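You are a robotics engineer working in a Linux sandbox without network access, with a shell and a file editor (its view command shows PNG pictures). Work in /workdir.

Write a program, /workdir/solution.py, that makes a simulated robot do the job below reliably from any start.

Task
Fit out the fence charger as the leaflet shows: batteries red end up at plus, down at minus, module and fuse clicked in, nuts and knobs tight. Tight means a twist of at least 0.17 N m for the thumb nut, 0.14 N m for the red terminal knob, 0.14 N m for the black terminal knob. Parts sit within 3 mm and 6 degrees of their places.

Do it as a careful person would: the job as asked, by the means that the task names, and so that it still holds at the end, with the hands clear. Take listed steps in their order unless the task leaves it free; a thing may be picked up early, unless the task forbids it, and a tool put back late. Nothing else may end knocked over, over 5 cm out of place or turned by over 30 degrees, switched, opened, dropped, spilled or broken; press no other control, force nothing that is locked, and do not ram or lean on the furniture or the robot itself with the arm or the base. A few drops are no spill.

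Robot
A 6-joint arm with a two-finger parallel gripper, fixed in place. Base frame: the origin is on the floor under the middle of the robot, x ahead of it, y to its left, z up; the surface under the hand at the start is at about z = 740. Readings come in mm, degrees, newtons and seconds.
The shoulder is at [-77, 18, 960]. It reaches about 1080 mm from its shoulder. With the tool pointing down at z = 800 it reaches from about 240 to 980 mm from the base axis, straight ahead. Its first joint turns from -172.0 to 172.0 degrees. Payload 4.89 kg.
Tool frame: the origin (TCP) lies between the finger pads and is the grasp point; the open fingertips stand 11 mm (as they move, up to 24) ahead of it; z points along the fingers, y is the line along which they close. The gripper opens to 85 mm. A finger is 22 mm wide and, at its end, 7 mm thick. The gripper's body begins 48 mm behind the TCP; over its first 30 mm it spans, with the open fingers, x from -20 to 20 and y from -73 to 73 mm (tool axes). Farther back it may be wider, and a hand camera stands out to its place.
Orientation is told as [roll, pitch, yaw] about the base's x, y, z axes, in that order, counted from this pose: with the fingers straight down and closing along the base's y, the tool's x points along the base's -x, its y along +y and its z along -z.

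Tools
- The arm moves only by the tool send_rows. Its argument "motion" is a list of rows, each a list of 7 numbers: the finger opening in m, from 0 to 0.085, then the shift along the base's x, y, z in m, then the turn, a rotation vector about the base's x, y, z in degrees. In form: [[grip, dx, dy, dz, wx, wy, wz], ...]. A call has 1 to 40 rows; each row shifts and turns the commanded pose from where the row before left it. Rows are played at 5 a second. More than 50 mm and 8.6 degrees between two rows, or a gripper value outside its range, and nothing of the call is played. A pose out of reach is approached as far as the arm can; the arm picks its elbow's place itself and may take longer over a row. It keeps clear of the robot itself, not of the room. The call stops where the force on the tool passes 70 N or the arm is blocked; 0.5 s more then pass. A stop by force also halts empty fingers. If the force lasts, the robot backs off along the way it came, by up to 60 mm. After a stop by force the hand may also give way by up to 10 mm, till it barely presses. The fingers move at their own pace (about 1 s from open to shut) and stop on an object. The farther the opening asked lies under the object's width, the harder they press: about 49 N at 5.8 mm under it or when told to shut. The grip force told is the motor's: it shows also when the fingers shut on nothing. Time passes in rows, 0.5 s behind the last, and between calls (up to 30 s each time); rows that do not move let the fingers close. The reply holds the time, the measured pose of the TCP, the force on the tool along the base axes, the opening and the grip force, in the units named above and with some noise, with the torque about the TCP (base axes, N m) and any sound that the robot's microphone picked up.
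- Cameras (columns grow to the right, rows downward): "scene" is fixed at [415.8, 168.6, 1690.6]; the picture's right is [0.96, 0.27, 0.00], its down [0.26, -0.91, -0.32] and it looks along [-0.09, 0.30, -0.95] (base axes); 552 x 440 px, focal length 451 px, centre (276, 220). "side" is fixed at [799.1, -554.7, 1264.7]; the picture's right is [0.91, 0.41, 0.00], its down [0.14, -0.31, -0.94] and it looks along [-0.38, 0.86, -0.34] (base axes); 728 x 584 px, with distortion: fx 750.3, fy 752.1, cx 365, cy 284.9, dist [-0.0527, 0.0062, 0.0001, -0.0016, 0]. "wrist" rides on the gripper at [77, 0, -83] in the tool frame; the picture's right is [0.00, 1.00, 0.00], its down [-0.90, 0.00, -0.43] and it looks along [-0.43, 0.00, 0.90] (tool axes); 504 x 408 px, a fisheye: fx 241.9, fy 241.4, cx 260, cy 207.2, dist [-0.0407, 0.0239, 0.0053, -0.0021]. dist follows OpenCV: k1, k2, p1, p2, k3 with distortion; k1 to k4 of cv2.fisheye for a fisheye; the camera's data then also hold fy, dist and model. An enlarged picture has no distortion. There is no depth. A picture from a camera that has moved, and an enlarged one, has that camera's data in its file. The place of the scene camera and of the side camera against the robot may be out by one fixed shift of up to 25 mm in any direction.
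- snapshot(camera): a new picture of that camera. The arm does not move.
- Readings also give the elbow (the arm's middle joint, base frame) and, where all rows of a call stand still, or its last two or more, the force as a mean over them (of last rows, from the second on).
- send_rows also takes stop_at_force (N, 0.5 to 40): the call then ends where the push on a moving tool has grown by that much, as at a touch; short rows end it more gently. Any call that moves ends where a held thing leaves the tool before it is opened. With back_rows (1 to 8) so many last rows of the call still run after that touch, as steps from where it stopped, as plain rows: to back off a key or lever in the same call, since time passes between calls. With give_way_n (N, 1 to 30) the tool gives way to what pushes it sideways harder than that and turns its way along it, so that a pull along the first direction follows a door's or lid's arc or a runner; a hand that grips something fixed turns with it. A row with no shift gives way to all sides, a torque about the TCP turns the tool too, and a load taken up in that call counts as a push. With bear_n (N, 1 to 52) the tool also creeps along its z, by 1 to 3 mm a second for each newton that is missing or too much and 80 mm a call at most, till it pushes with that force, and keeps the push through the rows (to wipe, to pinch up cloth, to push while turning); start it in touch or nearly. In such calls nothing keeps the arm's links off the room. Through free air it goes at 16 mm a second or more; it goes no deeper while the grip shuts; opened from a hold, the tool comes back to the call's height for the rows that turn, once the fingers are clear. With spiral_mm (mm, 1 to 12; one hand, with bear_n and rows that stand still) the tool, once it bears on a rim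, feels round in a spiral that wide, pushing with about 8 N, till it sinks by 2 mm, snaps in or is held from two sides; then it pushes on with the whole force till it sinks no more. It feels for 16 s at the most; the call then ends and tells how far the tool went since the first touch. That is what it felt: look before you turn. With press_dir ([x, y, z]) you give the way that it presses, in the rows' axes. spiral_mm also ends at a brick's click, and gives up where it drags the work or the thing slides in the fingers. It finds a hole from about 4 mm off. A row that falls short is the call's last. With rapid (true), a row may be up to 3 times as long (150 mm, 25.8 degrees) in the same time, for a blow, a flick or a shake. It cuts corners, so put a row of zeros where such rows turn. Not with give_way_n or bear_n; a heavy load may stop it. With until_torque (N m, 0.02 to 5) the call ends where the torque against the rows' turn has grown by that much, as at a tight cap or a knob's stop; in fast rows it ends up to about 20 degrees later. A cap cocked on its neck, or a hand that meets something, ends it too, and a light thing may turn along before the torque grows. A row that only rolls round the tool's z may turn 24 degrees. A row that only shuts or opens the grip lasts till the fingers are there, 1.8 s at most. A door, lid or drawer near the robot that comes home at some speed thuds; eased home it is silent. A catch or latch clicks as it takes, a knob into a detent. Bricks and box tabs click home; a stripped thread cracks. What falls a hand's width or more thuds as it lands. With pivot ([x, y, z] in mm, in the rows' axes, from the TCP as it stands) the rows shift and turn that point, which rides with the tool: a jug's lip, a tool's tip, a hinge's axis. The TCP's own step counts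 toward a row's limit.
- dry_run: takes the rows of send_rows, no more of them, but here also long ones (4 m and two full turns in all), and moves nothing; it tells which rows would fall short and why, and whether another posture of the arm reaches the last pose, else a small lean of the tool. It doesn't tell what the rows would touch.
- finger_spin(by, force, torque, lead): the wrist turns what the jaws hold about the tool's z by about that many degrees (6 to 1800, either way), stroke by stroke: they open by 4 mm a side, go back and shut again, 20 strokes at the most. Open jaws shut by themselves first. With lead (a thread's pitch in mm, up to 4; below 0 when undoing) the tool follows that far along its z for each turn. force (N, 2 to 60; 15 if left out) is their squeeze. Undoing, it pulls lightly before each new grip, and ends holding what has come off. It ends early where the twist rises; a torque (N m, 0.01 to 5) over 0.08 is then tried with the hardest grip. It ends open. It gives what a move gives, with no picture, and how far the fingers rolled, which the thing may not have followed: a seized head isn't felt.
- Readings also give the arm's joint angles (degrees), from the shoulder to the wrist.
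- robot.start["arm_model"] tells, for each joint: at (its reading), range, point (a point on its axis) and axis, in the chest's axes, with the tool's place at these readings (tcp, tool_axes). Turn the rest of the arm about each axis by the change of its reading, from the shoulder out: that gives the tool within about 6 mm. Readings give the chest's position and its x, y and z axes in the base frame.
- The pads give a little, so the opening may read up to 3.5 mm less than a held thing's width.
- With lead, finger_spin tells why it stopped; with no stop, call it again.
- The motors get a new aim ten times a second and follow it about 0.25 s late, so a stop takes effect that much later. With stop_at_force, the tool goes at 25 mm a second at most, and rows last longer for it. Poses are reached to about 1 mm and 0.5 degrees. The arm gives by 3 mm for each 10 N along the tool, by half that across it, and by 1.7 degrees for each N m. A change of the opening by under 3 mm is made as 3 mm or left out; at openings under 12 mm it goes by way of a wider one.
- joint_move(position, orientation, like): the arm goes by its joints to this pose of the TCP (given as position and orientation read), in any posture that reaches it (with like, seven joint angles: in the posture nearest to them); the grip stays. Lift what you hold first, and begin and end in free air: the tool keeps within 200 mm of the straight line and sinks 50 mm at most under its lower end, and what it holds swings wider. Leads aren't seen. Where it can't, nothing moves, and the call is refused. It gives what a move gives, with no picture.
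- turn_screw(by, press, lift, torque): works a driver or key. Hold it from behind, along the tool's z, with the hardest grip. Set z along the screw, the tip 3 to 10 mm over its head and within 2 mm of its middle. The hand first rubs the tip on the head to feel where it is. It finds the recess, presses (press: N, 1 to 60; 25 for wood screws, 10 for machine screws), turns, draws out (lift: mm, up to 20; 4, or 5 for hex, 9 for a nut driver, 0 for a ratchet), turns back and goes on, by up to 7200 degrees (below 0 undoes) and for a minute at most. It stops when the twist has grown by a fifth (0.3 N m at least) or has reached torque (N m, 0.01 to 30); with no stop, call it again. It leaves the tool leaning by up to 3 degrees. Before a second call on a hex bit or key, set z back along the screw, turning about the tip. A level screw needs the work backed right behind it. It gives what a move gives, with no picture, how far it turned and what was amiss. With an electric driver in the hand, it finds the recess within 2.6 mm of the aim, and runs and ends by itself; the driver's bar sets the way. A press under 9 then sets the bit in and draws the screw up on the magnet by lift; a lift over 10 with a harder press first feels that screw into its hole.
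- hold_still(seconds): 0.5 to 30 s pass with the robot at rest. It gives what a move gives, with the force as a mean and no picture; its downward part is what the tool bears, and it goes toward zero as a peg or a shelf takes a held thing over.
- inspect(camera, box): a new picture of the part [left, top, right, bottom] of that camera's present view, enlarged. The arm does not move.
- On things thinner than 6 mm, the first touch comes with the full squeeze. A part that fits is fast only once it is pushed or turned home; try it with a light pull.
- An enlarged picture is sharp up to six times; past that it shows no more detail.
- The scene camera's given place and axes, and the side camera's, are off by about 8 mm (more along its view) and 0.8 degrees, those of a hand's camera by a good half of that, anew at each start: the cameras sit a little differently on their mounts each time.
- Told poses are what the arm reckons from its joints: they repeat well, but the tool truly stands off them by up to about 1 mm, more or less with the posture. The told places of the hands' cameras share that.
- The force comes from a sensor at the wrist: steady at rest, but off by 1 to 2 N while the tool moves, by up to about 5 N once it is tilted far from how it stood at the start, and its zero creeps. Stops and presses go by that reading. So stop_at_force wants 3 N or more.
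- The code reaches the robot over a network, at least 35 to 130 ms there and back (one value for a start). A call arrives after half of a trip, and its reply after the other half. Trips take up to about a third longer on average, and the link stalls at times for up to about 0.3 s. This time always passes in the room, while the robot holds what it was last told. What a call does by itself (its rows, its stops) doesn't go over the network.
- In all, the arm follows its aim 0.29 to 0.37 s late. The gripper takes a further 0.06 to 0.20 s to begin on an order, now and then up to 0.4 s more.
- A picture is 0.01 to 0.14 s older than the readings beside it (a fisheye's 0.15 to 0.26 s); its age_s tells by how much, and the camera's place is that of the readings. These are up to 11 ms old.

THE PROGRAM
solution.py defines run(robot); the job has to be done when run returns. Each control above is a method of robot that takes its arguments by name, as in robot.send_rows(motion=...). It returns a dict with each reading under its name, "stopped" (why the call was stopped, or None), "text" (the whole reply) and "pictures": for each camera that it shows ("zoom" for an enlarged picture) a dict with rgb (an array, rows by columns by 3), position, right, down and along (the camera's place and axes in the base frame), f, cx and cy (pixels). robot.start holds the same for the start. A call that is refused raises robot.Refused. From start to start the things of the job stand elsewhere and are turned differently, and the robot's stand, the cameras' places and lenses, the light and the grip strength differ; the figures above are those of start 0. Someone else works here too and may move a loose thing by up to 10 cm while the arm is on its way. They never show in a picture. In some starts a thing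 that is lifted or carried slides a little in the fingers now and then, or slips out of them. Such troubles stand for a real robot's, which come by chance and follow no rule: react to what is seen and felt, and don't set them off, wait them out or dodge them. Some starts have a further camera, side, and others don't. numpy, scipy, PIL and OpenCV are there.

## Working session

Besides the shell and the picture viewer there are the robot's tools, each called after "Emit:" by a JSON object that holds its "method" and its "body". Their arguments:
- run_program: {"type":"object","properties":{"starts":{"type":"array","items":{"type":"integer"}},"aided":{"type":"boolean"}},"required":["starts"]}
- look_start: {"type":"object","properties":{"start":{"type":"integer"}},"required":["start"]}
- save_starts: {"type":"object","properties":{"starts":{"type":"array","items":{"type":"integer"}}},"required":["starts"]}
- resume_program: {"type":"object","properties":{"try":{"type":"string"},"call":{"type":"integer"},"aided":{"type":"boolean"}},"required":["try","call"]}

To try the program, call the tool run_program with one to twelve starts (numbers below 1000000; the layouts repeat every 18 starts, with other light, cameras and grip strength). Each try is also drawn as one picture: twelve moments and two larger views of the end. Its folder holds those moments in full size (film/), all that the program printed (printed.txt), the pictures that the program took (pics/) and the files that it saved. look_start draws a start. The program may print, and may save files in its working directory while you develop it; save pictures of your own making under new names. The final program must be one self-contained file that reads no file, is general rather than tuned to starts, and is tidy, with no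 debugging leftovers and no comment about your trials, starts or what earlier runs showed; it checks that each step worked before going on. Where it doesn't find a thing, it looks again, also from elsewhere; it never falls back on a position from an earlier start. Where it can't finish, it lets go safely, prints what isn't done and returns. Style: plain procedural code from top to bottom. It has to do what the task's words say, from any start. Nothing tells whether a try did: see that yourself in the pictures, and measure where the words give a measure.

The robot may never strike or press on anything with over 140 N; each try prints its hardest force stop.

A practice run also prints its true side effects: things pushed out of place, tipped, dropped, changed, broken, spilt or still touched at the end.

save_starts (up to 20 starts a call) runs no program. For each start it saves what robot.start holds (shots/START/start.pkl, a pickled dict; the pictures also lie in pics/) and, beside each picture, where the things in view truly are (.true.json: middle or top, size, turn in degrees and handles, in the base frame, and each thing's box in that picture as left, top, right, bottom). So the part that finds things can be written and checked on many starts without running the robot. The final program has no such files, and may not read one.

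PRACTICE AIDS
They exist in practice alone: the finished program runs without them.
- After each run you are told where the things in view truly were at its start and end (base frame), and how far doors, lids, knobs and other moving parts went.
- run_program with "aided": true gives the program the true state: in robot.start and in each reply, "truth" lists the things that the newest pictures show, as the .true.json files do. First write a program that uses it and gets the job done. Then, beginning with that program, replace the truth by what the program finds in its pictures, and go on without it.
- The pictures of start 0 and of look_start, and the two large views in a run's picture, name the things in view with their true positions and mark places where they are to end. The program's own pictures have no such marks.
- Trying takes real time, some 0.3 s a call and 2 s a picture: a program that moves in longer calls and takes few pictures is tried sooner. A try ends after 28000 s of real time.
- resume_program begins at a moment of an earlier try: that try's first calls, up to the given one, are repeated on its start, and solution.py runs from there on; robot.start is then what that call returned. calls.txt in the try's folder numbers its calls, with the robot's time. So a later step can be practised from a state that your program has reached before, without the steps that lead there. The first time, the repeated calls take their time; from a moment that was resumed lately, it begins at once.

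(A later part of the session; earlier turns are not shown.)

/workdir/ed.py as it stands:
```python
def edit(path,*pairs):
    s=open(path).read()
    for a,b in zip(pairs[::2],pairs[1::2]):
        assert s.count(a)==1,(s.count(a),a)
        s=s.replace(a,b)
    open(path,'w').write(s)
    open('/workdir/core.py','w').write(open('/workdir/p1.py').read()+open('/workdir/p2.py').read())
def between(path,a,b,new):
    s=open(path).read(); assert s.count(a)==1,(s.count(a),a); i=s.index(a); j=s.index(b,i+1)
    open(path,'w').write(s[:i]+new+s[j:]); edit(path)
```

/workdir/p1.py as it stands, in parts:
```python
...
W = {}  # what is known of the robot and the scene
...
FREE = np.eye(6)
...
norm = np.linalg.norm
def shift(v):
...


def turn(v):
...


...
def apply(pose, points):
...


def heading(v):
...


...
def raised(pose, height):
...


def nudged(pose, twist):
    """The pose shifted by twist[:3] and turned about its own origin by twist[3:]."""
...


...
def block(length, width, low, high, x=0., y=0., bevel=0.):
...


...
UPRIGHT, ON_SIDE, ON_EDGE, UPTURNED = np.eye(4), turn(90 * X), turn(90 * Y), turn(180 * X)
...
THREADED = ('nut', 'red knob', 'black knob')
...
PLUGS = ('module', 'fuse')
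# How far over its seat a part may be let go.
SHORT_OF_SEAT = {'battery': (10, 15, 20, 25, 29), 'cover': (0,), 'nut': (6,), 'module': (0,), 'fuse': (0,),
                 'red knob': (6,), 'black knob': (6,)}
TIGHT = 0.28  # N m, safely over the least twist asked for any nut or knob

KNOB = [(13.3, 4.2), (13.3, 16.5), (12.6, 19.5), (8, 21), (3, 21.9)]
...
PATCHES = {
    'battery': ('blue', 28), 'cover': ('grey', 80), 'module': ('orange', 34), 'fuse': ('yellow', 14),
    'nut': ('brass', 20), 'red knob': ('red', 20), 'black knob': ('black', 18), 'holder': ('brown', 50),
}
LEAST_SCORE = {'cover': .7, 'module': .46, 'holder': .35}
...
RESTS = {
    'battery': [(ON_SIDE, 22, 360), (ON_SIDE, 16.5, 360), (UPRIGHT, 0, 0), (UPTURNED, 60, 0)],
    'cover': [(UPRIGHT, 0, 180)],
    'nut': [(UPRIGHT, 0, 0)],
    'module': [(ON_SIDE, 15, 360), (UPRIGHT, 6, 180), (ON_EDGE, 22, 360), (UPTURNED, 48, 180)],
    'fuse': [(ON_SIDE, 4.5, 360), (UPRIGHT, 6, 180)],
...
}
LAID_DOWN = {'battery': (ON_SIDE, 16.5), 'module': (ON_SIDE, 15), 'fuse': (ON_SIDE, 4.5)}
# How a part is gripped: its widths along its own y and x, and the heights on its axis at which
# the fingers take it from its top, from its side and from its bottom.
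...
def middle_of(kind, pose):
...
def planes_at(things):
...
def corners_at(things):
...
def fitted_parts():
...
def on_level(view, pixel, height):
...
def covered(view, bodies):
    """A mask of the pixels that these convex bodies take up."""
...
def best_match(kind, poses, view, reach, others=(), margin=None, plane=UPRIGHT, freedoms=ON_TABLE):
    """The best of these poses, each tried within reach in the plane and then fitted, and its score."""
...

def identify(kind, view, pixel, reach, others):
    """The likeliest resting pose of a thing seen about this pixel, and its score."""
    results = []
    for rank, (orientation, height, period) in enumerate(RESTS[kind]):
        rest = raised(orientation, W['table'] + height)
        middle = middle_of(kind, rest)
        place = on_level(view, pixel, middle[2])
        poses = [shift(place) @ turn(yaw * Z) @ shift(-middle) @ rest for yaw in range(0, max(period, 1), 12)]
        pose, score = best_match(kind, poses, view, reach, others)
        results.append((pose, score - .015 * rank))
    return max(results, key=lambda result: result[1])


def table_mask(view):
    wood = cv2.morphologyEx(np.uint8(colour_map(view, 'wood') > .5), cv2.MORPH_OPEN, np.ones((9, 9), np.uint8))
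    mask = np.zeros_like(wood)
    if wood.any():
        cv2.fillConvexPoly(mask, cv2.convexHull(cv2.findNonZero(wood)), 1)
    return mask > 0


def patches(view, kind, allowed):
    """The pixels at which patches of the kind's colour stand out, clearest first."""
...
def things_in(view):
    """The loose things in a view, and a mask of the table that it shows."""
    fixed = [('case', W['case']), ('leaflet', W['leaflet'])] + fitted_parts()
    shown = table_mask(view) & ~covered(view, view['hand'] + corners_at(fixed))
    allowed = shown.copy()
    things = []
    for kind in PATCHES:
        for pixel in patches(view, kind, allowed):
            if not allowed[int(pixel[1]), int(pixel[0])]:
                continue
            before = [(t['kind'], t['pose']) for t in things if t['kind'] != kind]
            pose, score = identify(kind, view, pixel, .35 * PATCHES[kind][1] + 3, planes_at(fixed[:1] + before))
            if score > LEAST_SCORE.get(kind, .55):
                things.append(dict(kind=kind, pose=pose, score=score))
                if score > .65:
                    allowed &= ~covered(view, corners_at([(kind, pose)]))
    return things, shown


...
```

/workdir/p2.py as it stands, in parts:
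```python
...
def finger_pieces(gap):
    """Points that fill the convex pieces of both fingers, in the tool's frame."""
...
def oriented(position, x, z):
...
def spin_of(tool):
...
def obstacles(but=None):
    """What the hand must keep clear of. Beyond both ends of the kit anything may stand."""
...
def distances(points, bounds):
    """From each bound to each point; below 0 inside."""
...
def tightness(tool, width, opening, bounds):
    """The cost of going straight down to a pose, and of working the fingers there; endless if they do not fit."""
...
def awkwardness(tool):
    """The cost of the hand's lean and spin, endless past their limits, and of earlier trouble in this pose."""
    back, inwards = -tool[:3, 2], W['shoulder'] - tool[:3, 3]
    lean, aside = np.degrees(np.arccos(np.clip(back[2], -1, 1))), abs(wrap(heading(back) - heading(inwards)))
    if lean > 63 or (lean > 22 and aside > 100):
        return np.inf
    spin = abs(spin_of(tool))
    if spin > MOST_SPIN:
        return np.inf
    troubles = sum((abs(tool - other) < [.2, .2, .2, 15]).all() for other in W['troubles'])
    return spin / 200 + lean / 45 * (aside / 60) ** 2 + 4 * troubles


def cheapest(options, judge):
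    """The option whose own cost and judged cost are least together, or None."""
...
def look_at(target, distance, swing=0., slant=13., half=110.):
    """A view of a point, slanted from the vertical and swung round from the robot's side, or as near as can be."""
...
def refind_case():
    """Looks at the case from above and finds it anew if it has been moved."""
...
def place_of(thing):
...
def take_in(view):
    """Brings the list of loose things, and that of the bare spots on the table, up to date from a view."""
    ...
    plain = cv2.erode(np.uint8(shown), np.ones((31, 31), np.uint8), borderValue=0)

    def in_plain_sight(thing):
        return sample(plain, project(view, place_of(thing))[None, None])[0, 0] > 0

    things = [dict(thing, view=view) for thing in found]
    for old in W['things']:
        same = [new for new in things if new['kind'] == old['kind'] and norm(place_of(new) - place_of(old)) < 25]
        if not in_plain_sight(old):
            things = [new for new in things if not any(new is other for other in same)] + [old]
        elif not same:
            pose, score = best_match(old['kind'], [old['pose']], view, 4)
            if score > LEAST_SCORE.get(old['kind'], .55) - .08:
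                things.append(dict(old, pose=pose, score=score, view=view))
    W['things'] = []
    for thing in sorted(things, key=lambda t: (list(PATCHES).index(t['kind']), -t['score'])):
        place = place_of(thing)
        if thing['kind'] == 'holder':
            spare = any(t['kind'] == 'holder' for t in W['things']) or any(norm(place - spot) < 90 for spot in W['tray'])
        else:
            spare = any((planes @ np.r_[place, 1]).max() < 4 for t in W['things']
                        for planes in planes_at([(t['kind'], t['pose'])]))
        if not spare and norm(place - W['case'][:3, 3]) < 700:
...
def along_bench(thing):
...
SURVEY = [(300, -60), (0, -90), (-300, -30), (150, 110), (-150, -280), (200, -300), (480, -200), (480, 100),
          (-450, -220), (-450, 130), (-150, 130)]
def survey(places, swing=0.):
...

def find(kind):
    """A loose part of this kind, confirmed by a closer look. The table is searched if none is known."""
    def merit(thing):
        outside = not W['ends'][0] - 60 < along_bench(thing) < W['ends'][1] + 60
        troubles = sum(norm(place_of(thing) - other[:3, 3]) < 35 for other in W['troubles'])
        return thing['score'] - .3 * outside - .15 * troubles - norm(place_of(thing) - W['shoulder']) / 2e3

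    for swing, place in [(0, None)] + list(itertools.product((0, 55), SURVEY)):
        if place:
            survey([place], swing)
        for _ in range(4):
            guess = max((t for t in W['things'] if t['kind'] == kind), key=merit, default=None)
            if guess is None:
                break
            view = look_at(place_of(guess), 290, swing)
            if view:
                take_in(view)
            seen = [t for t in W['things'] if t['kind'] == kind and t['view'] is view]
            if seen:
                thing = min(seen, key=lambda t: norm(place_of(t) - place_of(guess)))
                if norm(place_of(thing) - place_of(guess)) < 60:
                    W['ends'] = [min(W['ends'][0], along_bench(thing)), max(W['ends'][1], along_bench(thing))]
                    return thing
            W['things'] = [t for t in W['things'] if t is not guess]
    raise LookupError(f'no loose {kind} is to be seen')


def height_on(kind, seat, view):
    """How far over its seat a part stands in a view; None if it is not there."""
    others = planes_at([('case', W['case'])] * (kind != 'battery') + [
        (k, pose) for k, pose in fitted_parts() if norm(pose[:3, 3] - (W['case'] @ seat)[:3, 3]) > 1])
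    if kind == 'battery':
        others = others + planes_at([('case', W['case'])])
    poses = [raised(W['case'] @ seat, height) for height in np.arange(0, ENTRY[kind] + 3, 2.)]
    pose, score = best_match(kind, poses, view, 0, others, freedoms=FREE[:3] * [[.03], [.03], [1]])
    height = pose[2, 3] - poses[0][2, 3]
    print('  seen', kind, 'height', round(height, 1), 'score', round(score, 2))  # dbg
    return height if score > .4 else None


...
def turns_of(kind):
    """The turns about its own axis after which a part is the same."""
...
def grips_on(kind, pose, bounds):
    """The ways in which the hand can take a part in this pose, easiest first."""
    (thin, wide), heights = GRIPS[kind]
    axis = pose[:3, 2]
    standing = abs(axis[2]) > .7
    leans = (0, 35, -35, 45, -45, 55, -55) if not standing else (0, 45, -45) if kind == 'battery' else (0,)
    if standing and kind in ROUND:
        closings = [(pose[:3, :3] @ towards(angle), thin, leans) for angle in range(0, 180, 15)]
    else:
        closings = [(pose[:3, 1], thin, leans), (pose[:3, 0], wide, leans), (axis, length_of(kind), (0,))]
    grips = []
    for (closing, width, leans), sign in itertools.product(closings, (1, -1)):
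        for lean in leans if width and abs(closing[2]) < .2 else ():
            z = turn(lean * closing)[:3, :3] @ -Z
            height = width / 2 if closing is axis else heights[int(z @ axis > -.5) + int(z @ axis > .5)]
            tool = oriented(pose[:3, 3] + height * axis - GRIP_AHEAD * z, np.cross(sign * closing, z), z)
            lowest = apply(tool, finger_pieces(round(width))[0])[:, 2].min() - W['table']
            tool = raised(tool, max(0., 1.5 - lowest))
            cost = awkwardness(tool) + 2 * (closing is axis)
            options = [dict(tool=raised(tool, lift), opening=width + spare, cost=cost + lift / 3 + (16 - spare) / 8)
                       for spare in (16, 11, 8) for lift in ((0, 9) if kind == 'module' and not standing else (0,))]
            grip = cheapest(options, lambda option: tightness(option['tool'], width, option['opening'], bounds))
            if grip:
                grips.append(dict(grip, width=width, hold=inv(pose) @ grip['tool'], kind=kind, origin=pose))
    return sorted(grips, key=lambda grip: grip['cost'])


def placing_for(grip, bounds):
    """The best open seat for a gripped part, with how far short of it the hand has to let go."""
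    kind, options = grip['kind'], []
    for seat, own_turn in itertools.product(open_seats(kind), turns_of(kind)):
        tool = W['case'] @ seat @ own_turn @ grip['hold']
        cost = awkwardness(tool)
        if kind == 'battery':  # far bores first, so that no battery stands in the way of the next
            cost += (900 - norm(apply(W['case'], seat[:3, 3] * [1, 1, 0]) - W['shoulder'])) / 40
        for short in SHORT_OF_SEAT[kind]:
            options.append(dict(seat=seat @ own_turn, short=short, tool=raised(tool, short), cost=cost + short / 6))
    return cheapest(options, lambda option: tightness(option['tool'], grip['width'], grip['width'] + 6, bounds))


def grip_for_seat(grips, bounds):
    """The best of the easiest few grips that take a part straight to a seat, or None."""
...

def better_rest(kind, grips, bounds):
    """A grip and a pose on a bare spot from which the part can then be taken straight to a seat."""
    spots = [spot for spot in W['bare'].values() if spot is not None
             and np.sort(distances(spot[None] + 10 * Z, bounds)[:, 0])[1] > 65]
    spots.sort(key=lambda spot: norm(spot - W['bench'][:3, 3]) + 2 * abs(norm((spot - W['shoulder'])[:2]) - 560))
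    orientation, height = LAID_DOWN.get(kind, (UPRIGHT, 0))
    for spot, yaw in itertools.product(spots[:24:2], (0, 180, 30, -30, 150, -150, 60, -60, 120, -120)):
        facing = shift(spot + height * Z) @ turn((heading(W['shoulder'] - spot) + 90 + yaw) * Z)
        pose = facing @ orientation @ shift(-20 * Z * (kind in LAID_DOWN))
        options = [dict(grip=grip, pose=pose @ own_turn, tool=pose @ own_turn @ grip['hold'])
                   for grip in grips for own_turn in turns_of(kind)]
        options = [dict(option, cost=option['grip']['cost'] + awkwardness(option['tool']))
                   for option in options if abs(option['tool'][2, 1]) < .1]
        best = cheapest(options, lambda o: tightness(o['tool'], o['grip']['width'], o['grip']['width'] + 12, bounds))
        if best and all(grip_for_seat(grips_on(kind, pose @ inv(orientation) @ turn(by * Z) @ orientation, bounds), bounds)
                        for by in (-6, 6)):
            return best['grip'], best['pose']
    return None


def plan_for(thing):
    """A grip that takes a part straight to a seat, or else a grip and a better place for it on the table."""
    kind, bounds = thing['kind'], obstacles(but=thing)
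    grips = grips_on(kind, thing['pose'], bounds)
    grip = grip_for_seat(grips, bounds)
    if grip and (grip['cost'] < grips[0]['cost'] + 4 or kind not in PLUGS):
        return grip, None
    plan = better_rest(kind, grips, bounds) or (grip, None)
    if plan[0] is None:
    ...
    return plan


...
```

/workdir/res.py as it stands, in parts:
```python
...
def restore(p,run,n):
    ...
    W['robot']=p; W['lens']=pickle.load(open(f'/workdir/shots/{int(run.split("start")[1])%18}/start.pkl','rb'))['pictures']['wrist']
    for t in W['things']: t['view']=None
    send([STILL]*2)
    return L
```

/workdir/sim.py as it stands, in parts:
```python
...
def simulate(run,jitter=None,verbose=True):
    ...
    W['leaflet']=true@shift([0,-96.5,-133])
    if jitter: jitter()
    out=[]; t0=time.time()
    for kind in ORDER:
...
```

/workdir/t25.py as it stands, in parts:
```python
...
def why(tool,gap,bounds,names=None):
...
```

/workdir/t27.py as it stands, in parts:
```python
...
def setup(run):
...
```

View /workdir/v/a.png

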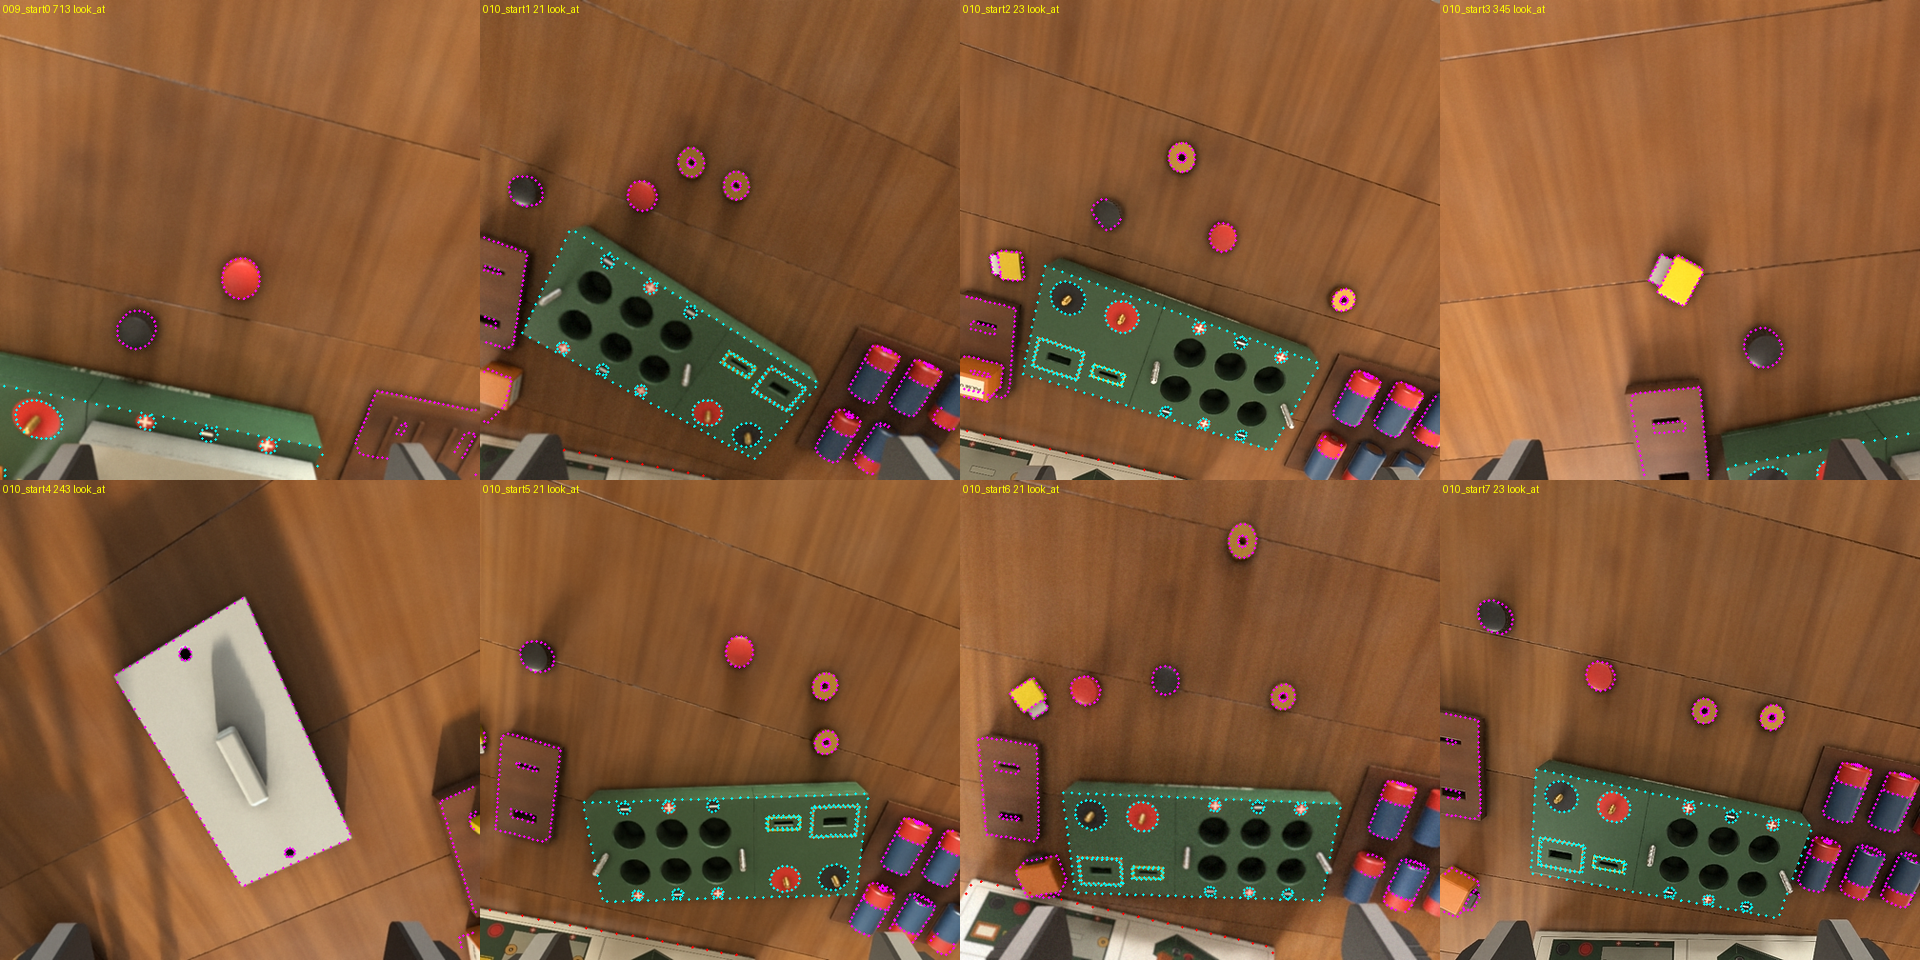

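```bash
cd /workdir && python - <<'E'
from ed import *
edit('p2.py',"    if lean > 63 or (lean > 22 and aside > 100):","    if lean > (73 if aside > 45 else 63) or (lean > 24 and aside > 100):",
"    leans = (0, 35, -35, 45, -45, 55, -55) if not standing else (0, 45, -45) if kind == 'battery' else (0,)\n",
"""    leans = [0, 45, -45] if kind == 'battery' or not standing else [0]
    leans += [35, -35, 55, -55] * int(not standing) + [70, -70] * int(kind == 'fuse' and not standing)
""","(0, 180, 30, -30, 150, -150, 60, -60, 120, -120)","(0, 180, 30, -30, 150, -150, 60, -60, 90, -90, 120, -120)")
edit('sim.py',"    if jitter: jitter()\n","    for t in W['things']:\n        if t['kind']=='battery': t['pose'][2,3]=W['table']+22\n    if jitter: jitter()\n")
E
python sim.py
```

```text
009_start0 2s module: lean 35 spin 62 c2.2 > lean 55 spin -10 c0.0; fuse: lean 0 spin 65 c0.3 > lean 0 spin 84 c0.4;
010_start1 2s module: lean 0 spin 2 c0.0 > lean 0 spin -54 c0.3; (fuse moved: lean 0 spin -115 to [127. 584.] lean 0 spin -14) fuse: lean 45 spin -15 c0.1 > lean 45 spin -146 c7.0;
010_start2 35s module: lean 0 spin -4 c0.0 > lean 0 spin 6 c0.0; <fuse NOROOM> <fuse NOROOM> <fuse NOROOM> <fuse NOROOM> <fuse NOROOM> <fuse NOROOM> FAILED fuse <black knob NOROOM> <black knob NOROOM> <black knob NOROOM> <black knob NOROOM> <black knob NOROOM> <black knob NOROOM> FAILED black knob
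010_start3 23s module: lean 0 spin -10 c0.4 > lean 0 spin -9 c0.0; <fuse NOROOM> <fuse NOROOM> <fuse NOROOM> <fuse NOROOM> <fuse NOROOM> <fuse NOROOM> FAILED fuse
010_start4 2s (battery moved: lean 0 spin -65 to [136. 554.] lean 0 spin -105) (module moved: lean 0 spin -100 to [152. 584.] lean 0 spin -44) module: lean 35 spin 127 c0.8 > lean 55 spin -3 c0.0; fuse: lean 0 spin 79 c0.4 > lean 0 spin -89 c0.4;
010_start5 2s (battery moved: lean 0 spin 29 to [409. 462.] lean 0 spin -14) (module moved: lean 0 spin -108 to [399. 466.] lean 0 spin -45) module: lean 35 spin 126 c0.8 > lean 55 spin 5 c0.2; fuse: lean 35 spin 123 c0.8 > lean 55 spin 0 c5.8;
010_start6 18s module: lean 45 spin 145 c2.4 > lean 45 spin -13 c0.1; <fuse NOROOM> <fuse NOROOM> <fuse NOROOM> <fuse NOROOM> <fuse NOROOM> <fuse NOROOM> FAILED fuse
010_start7 9s (battery moved: lean 0 spin -67 to [226. 565.] lean 0 spin -104) module: lean 35 spin 96 c4.0 > lean 55 spin 2 c0.1; <fuse NOROOM> <fuse NOROOM> <fuse NOROOM> <fuse NOROOM> <fuse NOROOM> <fuse NOROOM> FAILED fuse
010_start8 2s module: lean 0 spin -6 c0.0 > lean 0 spin 23 c0.1; fuse: lean 35 spin 144 c0.7 > lean 55 spin 16 c6.2;
010_start9 26s (module moved: lean 0 spin 93 to [351. 508.] lean 0 spin -44) module: lean 35 spin 126 c0.8 > lean 55 spin -11 c0.1; <fuse NOROOM> <fuse NOROOM> <fuse NOROOM> <fuse NOROOM> <fuse NOROOM> <fuse NOROOM> FAILED fuse
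010_start10 2s module: lean 0 spin -11 c0.1 > lean 0 spin 20 c0.1; fuse: lean 55 spin 134 c0.8 > lean 35 spin 16 c6.0;
010_start11 2s module: lean 35 spin -148 c1.1 > lean 55 spin -13 c0.1; fuse: lean 0 spin 77 c0.4 > lean 0 spin 78 c0.4;
010_start15 22s (module moved: lean 0 spin -10 to [138. 567.] lean 0 spin 46) module: lean 35 spin 125 c0.8 > lean 55 spin -10 c0.0; <fuse NOROOM> <fuse NOROOM> <fuse NOROOM> <fuse NOROOM> <fuse NOROOM> <fuse NOROOM> FAILED fuse
```

```bash
cd /workdir && cat > t29.py <<'E'
from t27 import *
setup('010_start3'); W['things']=[t for t in W['things'] if 'knob' in t['kind'] or t['kind']=='holder']; W['fitted']=[(k,s) for k in('cover','nut','module') for s in SEATS[k]]; b=obstacles()
spot=np.array([230,560,W['table']])
for yaw in (60,90,-60,-90):
    pose=shift(spot+4.5*Z)@turn((heading(W['shoulder']-spot)+90+yaw)*Z)@ON_SIDE@shift(-20*Z)
    for sign in(1,-1):
      for lean in (70,-70):
        closing=pose[:3,0]; z=turn(lean*closing)[:3,:3]@-Z
        if z@pose[:3,2]>0: continue
        tool=oriented(pose[:3,3]+24*pose[:3,2]-GRIP_AHEAD*z,np.cross(sign*closing,z),z)
        lowest=apply(tool,finger_pieces(29)[0])[:,2].min()-W['table']; tool=raised(tool,max(0,1.5-lowest)); hold=inv(pose)@tool
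        if tool[2,0]<0: continue
        print(yaw,sign,round(spin_of(tool)),round(awkwardness(tool),1),why(tool,29,b),'|',why(tool,45,b),'pinch',apply(hold,GRIP_AHEAD*Z))
        for t in turns_of('fuse'):
            p=W['case']@SEATS['fuse'][0]@t@hold; print('      ',round(spin_of(p)),round(awkwardness(p),1),why(p,29,b),'|',why(p,35,b))
setup('010_start2'); th=[t for t in W['things'] if t['kind']=='black knob'][0]; print(th['pose'],th['score'])
E
python t29.py
```

```text
60 1 62 2.0 ball15-b28[4000. 4000.  500.] -10.0 finger-b13[27. 27. 18.] -6.3 | ball15-b28[4000. 4000.  500.] -10.0 finger-b13[27. 27. 18.] 1.6 pinch [-0.    9.08 24.  ]
       176 inf ball13-b24[428.  70. 308.] -5.1 finger-b11[44. 30. 38.] 4.6 | ball13-b24[428.  70. 308.] -5.1 finger-b11[44. 30. 38.] 1.6
       -5 0.0 ball4-b7[24. 24. 10.] 33.5 finger-b7[24. 24. 10.] 1.0 | ball4-b7[24. 24. 10.] 33.5 finger-b7[24. 24. 10.] 0.6
90 1 26 3.8 ball15-b28[4000. 4000.  500.] -10.0 finger-b13[27. 27. 18.] -8.8 | ball15-b28[4000. 4000.  500.] -10.0 finger-b13[27. 27. 18.] -2.3 pinch [-0.    9.08 24.  ]
       176 inf ball13-b24[428.  70. 308.] -5.1 finger-b11[44. 30. 38.] 4.6 | ball13-b24[428.  70. 308.] -5.1 finger-b11[44. 30. 38.] 1.6
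       -5 0.0 ball4-b7[24. 24. 10.] 33.5 finger-b7[24. 24. 10.] 1.0 | ball4-b7[24. 24. 10.] 33.5 finger-b7[24. 24. 10.] 0.6
-60 1 -137 2.3 ball22-b28[4000. 4000.  500.] -30.1 finger-b28[4000. 4000.  500.] 1.5 | ball22-b28[4000. 4000.  500.] -30.1 finger-b28[4000. 4000.  500.] 2.1 pinch [ 0.    9.08 24.  ]
       176 inf ball13-b24[428.  70. 308.] -5.1 finger-b11[44. 30. 38.] 4.5 | ball13-b24[428.  70. 308.] -5.1 finger-b11[44. 30. 38.] 1.5
       -5 0.0 ball4-b7[24. 24. 10.] 33.5 finger-b7[24. 24. 10.] 1.0 | ball4-b7[24. 24. 10.] 33.5 finger-b7[24. 24. 10.] 0.6
-90 1 -61 4.0 ball15-b28[4000. 4000.  500.] -10.0 finger-b28[4000. 4000.  500.] 1.5 | ball15-b28[4000. 4000.  500.] -10.0 finger-b28[4000. 4000.  500.] 2.1 pinch [-0.    9.08 24.  ]
       176 inf ball13-b24[428.  70. 308.] -5.1 finger-b11[44. 30. 38.] 4.6 | ball13-b24[428.  70. 308.] -5.1 finger-b11[44. 30. 38.] 1.6
       -5 0.0 ball4-b7[24. 24. 10.] 33.5 finger-b7[24. 24. 10.] 1.0 | ball4-b7[24. 24. 10.] 33.5 finger-b7[24. 24. 10.] 0.6
[[ -0.08  -0.     1.   294.29]
 [  1.    -0.     0.08 490.48]
 [  0.     1.     0.   752.04]
 [  0.     0.     0.     1.  ]] 0.6273894263089713
```

```bash
cd /workdir && cat runs/009_start0/log.txt runs/010_start{3,8,9,11,15}/log.txt | grep -E "torque|tighten|screwed" | awk '/stroke/{printf "| %s T%s ",$4,$6} /tighten/{printf "%s:%s ",$4,$5} /screwed/{print "=>",$4,$5,$6,$7}' | cut -c1-220
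```

```text
39.4:-0.005 44.4:0.005 49.3:0.015 54.5:0.015 59.5:0.025 64.5:0.005 69.6:0.025 74.4:0.035 79.5:0.015 84.7:0.005 89.6:0.035 94.6:0.005 99.4:0.025 104.6:0.015 109.6:0.025 114.6:0.015 119.6:0.015 124.6:0.005 129.6:0.015 134.
42.3:0.03 47.6:0.03 52.5:0.03 57.3:0.03 62.4:0.03 67.2:0.02 72.4:0.04 77.4:0.02 82.5:0.02 87.5:0.04 92.5:0.02 97.3:0.04 102.4:0.01 107.4:0.04 112.4:0.02 117.5:0.03 122.3:0.01 127.5:0.02 132.4:0.02 137.7:0.03 142.6:0.03 1
| 2150 T-0.18 90.4:0.245 92.8:0.245 95.5:0.245 97.4:0.445 => red knob 2150 0.44
| 2165 T-0.09 90.8:0.12 96.0:0.17 98.3:0.18 100.7:0.23 103.2:0.2 105.7:0.21 107.9:0.23 110.8:0.22 113.2:0.23 115.6:0.24 117.9:0.31 => black knob 2165 0.31
| 2141 T-0.16 70.8:0.235 73.0:0.245 75.7:0.305 => nut 2141 0.3 
| 2153 T-0.18 70.7:0.04 76.2:-0.12 80.8:0.18 83.1:0.19 85.6:0.21 87.9:0.22 90.4:0.28 93.1:0.4 => nut 2153 0.4 
| 2137 T-0.17 70.4:0.2 72.5:0.23 75.0:0.28 77.7:0.32 => nut 2137 0.32 
| 2145 T-0.14 70.4:0.055 75.4:0.185 77.8:0.165 80.1:0.245 82.8:0.225 85.1:0.165 87.6:0.265 90.0:0.305 => nut 2145 0.3 
| 2141 T-0.22 70.5:0.25 73.3:0.24 75.6:0.25 77.7:0.55 => red knob 2141 0.55
| 2139 T-0.13 70.8:0.15 73.1:0.2 75.5:0.2 77.8:0.21 80.7:0.23 83.0:0.24 84.8:0.57 => black knob 2139 0.57
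| 2153 T-0.24 71.0:0.03 76.0:0.09 80.7:0.28 83.1:0.3 => nut 2153 0.3 
| 2149 T-0.27 70.9:-0.025 75.3:0.195 77.7:0.255 80.2:0.255 83.0:0.315 => nut 2149 0.32 
| 2157 T-0.25 71.0:0.04 75.8:-0.09 80.8:0.04 85.2:0.25 87.8:0.35 => nut 2157 0.35 
| 2147 T-0.17 70.6:0.13 75.7:0.2 77.9:0.25 80.4:0.33 => nut 2147 0.33 
| 2209 T-0.22 -134.1:0.23 -131.3:0.29 => nut 2209 0.29 
| 2162 T-0.13 70.9:0.21 73.3:0.17 75.9:0.15 78.9:0.1 83.6:0.02 88.9:-0.1 93.4:0.25 95.8:0.26 98.4:0.31 => nut 2162 0.31 
```

```bash
cd /workdir && python - <<'E'
from ed import *
# ---- vision on raised levels
between('p1.py',"def identify(kind, view, pixel, reach, others):","def table_mask(",'''def identify(kind, view, pixel, level, others):
    """The likeliest pose of a thing that rests on this level and is seen about this pixel, and its score."""
    results = []
    for rank, (orientation, height, period) in enumerate(RESTS[kind]):
        rest = raised(orientation, level + height)
        middle = middle_of(kind, rest)
        place = on_level(view, pixel, middle[2])
        poses = [shift(place) @ turn(yaw * Z) @ shift(-middle) @ rest for yaw in range(0, max(period, 1), 12)]
        pose, score = best_match(kind, poses, view, .35 * PATCHES[kind][1] + 3, others)
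        results.append((pose, score - (.1 if kind in THREADED else .015) * rank))
    return max(results, key=lambda result: result[1])


''')
edit('p1.py',"identify(kind, view, pixel, .35 * PATCHES[kind][1] + 3, planes_at(fixed[:1] + before))","identify(kind, view, pixel, W['table'], planes_at(fixed[:1] + before))",
"TIGHT = 0.28  # N m, safely over the least twist asked for any nut or knob\n","LEAST_TWIST = {'nut': .17, 'red knob': .14, 'black knob': .14}  # N m\n",
"'module': (0,), 'fuse': (0,),","'module': (0, 4), 'fuse': (0, 4),",
"LAID_DOWN = {'battery': (ON_SIDE, 16.5), 'module': (ON_SIDE, 15), 'fuse': (ON_SIDE, 4.5)}\n",
"""# How a part may be set down on the table.
SET_DOWN = {**RESTS, 'battery': RESTS['battery'][1:2], 'module': RESTS['module'][:1], 'fuse': RESTS['fuse'][:1]}
# Lying on the cover, the fuse can be taken with an almost level hand and so be set in almost upright.
FUSE_ON_COVER = shift([-60, -11.5, 31]) @ ON_SIDE
""")
edit('p2.py',"    if lean > (73 if aside > 45 else 63) or (lean > 24 and aside > 100):","    if lean > 73 or (lean > 24 and aside > 100):",
"""        if not in_plain_sight(old):
            things = [new for new in things if not any(new is other for other in same)] + [old]
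        elif not same:
            pose, score = best_match(old['kind'], [old['pose']], view, 4)
            if score > LEAST_SCORE.get(old['kind'], .55) - .08:
                things.append(dict(old, pose=pose, score=score, view=view))
""","""        if same and in_plain_sight(old):
            continue
        things = [new for new in things if not any(new is other for other in same)]
        pose, score = best_match(old['kind'], [old['pose']], view, 4, planes_at([('case', W['case'])]))
        if score > LEAST_SCORE.get(old['kind'], .55) + (-.08 if in_plain_sight(old) else .1):
            things.append(dict(old, pose=pose, score=score, view=view))
        elif not in_plain_sight(old):
            things.append(old)
""",
"""            lowest = apply(tool, finger_pieces(round(width))[0])[:, 2].min() - W['table']
""","""            lowest = apply(tool, finger_pieces(round(width))[0])[:, 2].min() - floor
""","""    grips = []
    for (closing, width, leans), sign""","""    grips, floor = [], np.vstack(corners_at([(kind, pose)]))[:, 2].min()
    for (closing, width, leans), sign""",
"cost=cost + short / 6))","cost=cost + short / (1 if kind in PLUGS else 6)))")
between('p2.py',"def better_rest(kind, grips, bounds):","def plan_for(",'''def rests_for(kind, bounds):
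    """Poses in which a part may be set down to be taken anew, handiest first."""
    if kind == 'fuse':
        yield W['case'] @ FUSE_ON_COVER
    spots = [spot for spot in W['bare'].values() if spot is not None
             and np.sort(distances(spot[None] + 10 * Z, bounds)[:, 0])[1] > 65]
    spots.sort(key=lambda spot: norm(spot - W['bench'][:3, 3]) + 2 * abs(norm((spot - W['shoulder'])[:2]) - 560))
    for (orientation, height, period), spot in itertools.product(SET_DOWN[kind], spots[:24:3]):
        for yaw in (0, 180, 30, -30, 150, -150, 60, -60, 120, -120) if period else (0,):
            rest = turn((heading(W['shoulder'] - spot) + 90 + yaw) * Z) @ orientation
            yield shift(spot + height * Z - middle_of(kind, rest) * [1, 1, 0]) @ rest


def better_rest(kind, grips, bounds):
    """A grip and a resting pose from which the part can then be taken straight to a seat."""
    for pose in rests_for(kind, bounds):
        options = [dict(grip=grip, pose=pose @ own_turn, tool=pose @ own_turn @ grip['hold'])
                   for grip in grips for own_turn in turns_of(kind)]
        options = [dict(option, cost=option['grip']['cost'] + awkwardness(option['tool']))
                   for option in options if abs(option['tool'][2, 1]) < .1]
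        best = cheapest(options, lambda o: tightness(o['tool'], o['grip']['width'], o['grip']['width'] + 9, bounds))
        askew = (nudged(pose, by * FREE[5]) for by in (-5, 5))
        if best and all(grip_for_seat(grips_on(kind, rest, bounds), bounds) for rest in askew):
            return best['grip'], best['pose']
    return None


''')
between('p2.py',"def find(kind):","def height_on(",'''def survey_case(kind):
    """Looks for a part that has come to lie on the case or on its cover."""
    view = refind_case()
    tops = [(W['case'], block(300, 124, 0, 10), fitted_parts())]
    for name, pose in fitted_parts():
        if name == 'cover':
            tops.append((raised(pose, 26.5), block(172, 92, 0, 10), [p for p in fitted_parts() if p[0] != 'cover']))
    for pose, top, parts in tops:
        allowed = covered(view, [apply(pose, top)]) & ~covered(view, view['hand'] + corners_at(parts))
        for pixel in patches(view, kind, allowed):
            rest, score = identify(kind, view, pixel, pose[2, 3], planes_at(parts))
            if score > LEAST_SCORE.get(kind, .55) + .1:
                W['things'].append(dict(kind=kind, pose=rest, score=score, view=view))


def confirmed(kind, swing):
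    """The handiest known part of this kind that a closer look still shows, or None."""
    def merit(thing):
        outside = not W['ends'][0] - 60 < along_bench(thing) < W['ends'][1] + 60
        troubles = sum(norm(place_of(thing) - other[:3, 3]) < 35 for other in W['troubles'])
        return thing['score'] - .3 * outside - .15 * troubles - norm(place_of(thing) - W['shoulder']) / 2e3

    for _ in range(6):
        guess = max((t for t in W['things'] if t['kind'] == kind), key=merit, default=None)
        if guess is None:
            break
        view = look_at(place_of(guess), 290, swing)
        if view:
            take_in(view)
        seen = [t for t in W['things'] if t['kind'] == kind and view and t['view'] is view]
        thing = min(seen, key=lambda t: norm(place_of(t) - place_of(guess)), default=None)
        if thing and norm(place_of(thing) - place_of(guess)) < 60:
            W['ends'] = [min(W['ends'][0], along_bench(thing)), max(W['ends'][1], along_bench(thing))]
            return thing
        W['things'] = [t for t in W['things'] if t is not guess]
    return None


def find(kind):
    """A loose part of this kind. If none is known, the table and the case are searched, from two sides."""
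    thing = confirmed(kind, 0)
    for swing, place in itertools.product((0, 55), SURVEY[:3] + ['case'] + SURVEY[3:]):
        if thing:
            break
        if place == 'case':
            survey_case(kind)
        else:
            survey([place], swing)
        thing = confirmed(kind, swing)
    if thing is None:
        raise LookupError(f'no loose {kind} is to be seen')
    return thing


''')
edit('sim.py',"    if jitter: jitter()\n","        if 'knob' in t['kind']: t['pose']=shift(place_of(t)*[1,1,0]+W['table']*Z)\n    if jitter: jitter()\n")
E
python sim.py
```

```text
009_start0 2s module: lean 35 spin 62 c2.2 > lean 55 spin -10 c0.0; fuse: lean 0 spin 65 c0.3 > lean 0 spin 84 c0.4;
010_start1 2s module: lean 0 spin 2 c0.0 > lean 0 spin -54 c0.3; (fuse moved: lean 0 spin -115 to [127. 585.] lean 0 spin -14) fuse: lean 45 spin -15 c0.1 > lean 45 spin -146 c7.0;
010_start2 2s module: lean 0 spin -4 c0.0 > lean 0 spin 6 c0.0; (fuse moved: lean 0 spin 73 to [279. 695.] lean 0 spin 22) fuse: lean 70 spin 13 c0.6 > lean 20 spin 9 c8.9;
010_start3 2s module: lean 0 spin -10 c0.4 > lean 0 spin -9 c0.0; (fuse moved: lean 0 spin 114 to [344. 674.] lean 0 spin 6) fuse: lean 70 spin 3 c0.1 > lean 20 spin -4 c9.5;
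010_start4 2s (battery moved: lean 0 spin -65 to [135. 548.] lean 0 spin -105) (module moved: lean 0 spin -100 to [149. 592.] lean 0 spin -44) module: lean 35 spin 128 c0.8 > lean 55 spin -3 c0.0; fuse: lean 0 spin 79 c0.4 > lean 0 spin -89 c0.4;
010_start5 2s (battery moved: lean 0 spin 29 to [405. 458.] lean 0 spin -14) (module moved: lean 0 spin -108 to [400. 475.] lean 0 spin -44) module: lean 35 spin 127 c0.8 > lean 55 spin 5 c0.2; fuse: lean 35 spin 123 c0.8 > lean 55 spin 0 c5.8;
010_start6 2s module: lean 45 spin 145 c2.4 > lean 45 spin -13 c0.1; (fuse moved: lean 0 spin -59 to [592. 260.] lean 0 spin 5) fuse: lean 70 spin 3 c0.2 > lean 20 spin -6 c9.5;
010_start7 5s (battery moved: lean 0 spin -67 to [224. 559.] lean 0 spin -104) module: lean 35 spin 96 c4.0 > lean 55 spin 2 c0.1; <fuse NOROOM> <fuse NOROOM> <fuse NOROOM> <fuse NOROOM> <fuse NOROOM> <fuse NOROOM> FAILED fuse
010_start8 1s module: lean 0 spin -6 c0.0 > lean 0 spin 23 c0.1; fuse: lean 35 spin 144 c0.7 > lean 55 spin 16 c6.2;
010_start9 13s (module moved: lean 0 spin 93 to [351. 517.] lean 0 spin -44) module: lean 35 spin 127 c0.8 > lean 55 spin -11 c0.1; <fuse NOROOM> <fuse NOROOM> <fuse NOROOM> <fuse NOROOM> <fuse NOROOM> <fuse NOROOM> FAILED fuse
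010_start10 1s module: lean 0 spin -11 c0.1 > lean 0 spin 20 c0.1; fuse: lean 55 spin 134 c0.8 > lean 35 spin 16 c6.0;
010_start11 1s module: lean 35 spin -148 c1.1 > lean 55 spin -13 c0.1; fuse: lean 0 spin 77 c0.4 > lean 0 spin 78 c0.4;
010_start15 2s (module moved: lean 0 spin -10 to [134. 575.] lean 0 spin 46) module: lean 35 spin 126 c0.8 > lean 55 spin -10 c0.0; (fuse moved: lean 0 spin -61 to [277. 638.] lean 0 spin 4) fuse: lean 70 spin 2 c0.1 > lean 20 spin -5 c9.6;
```

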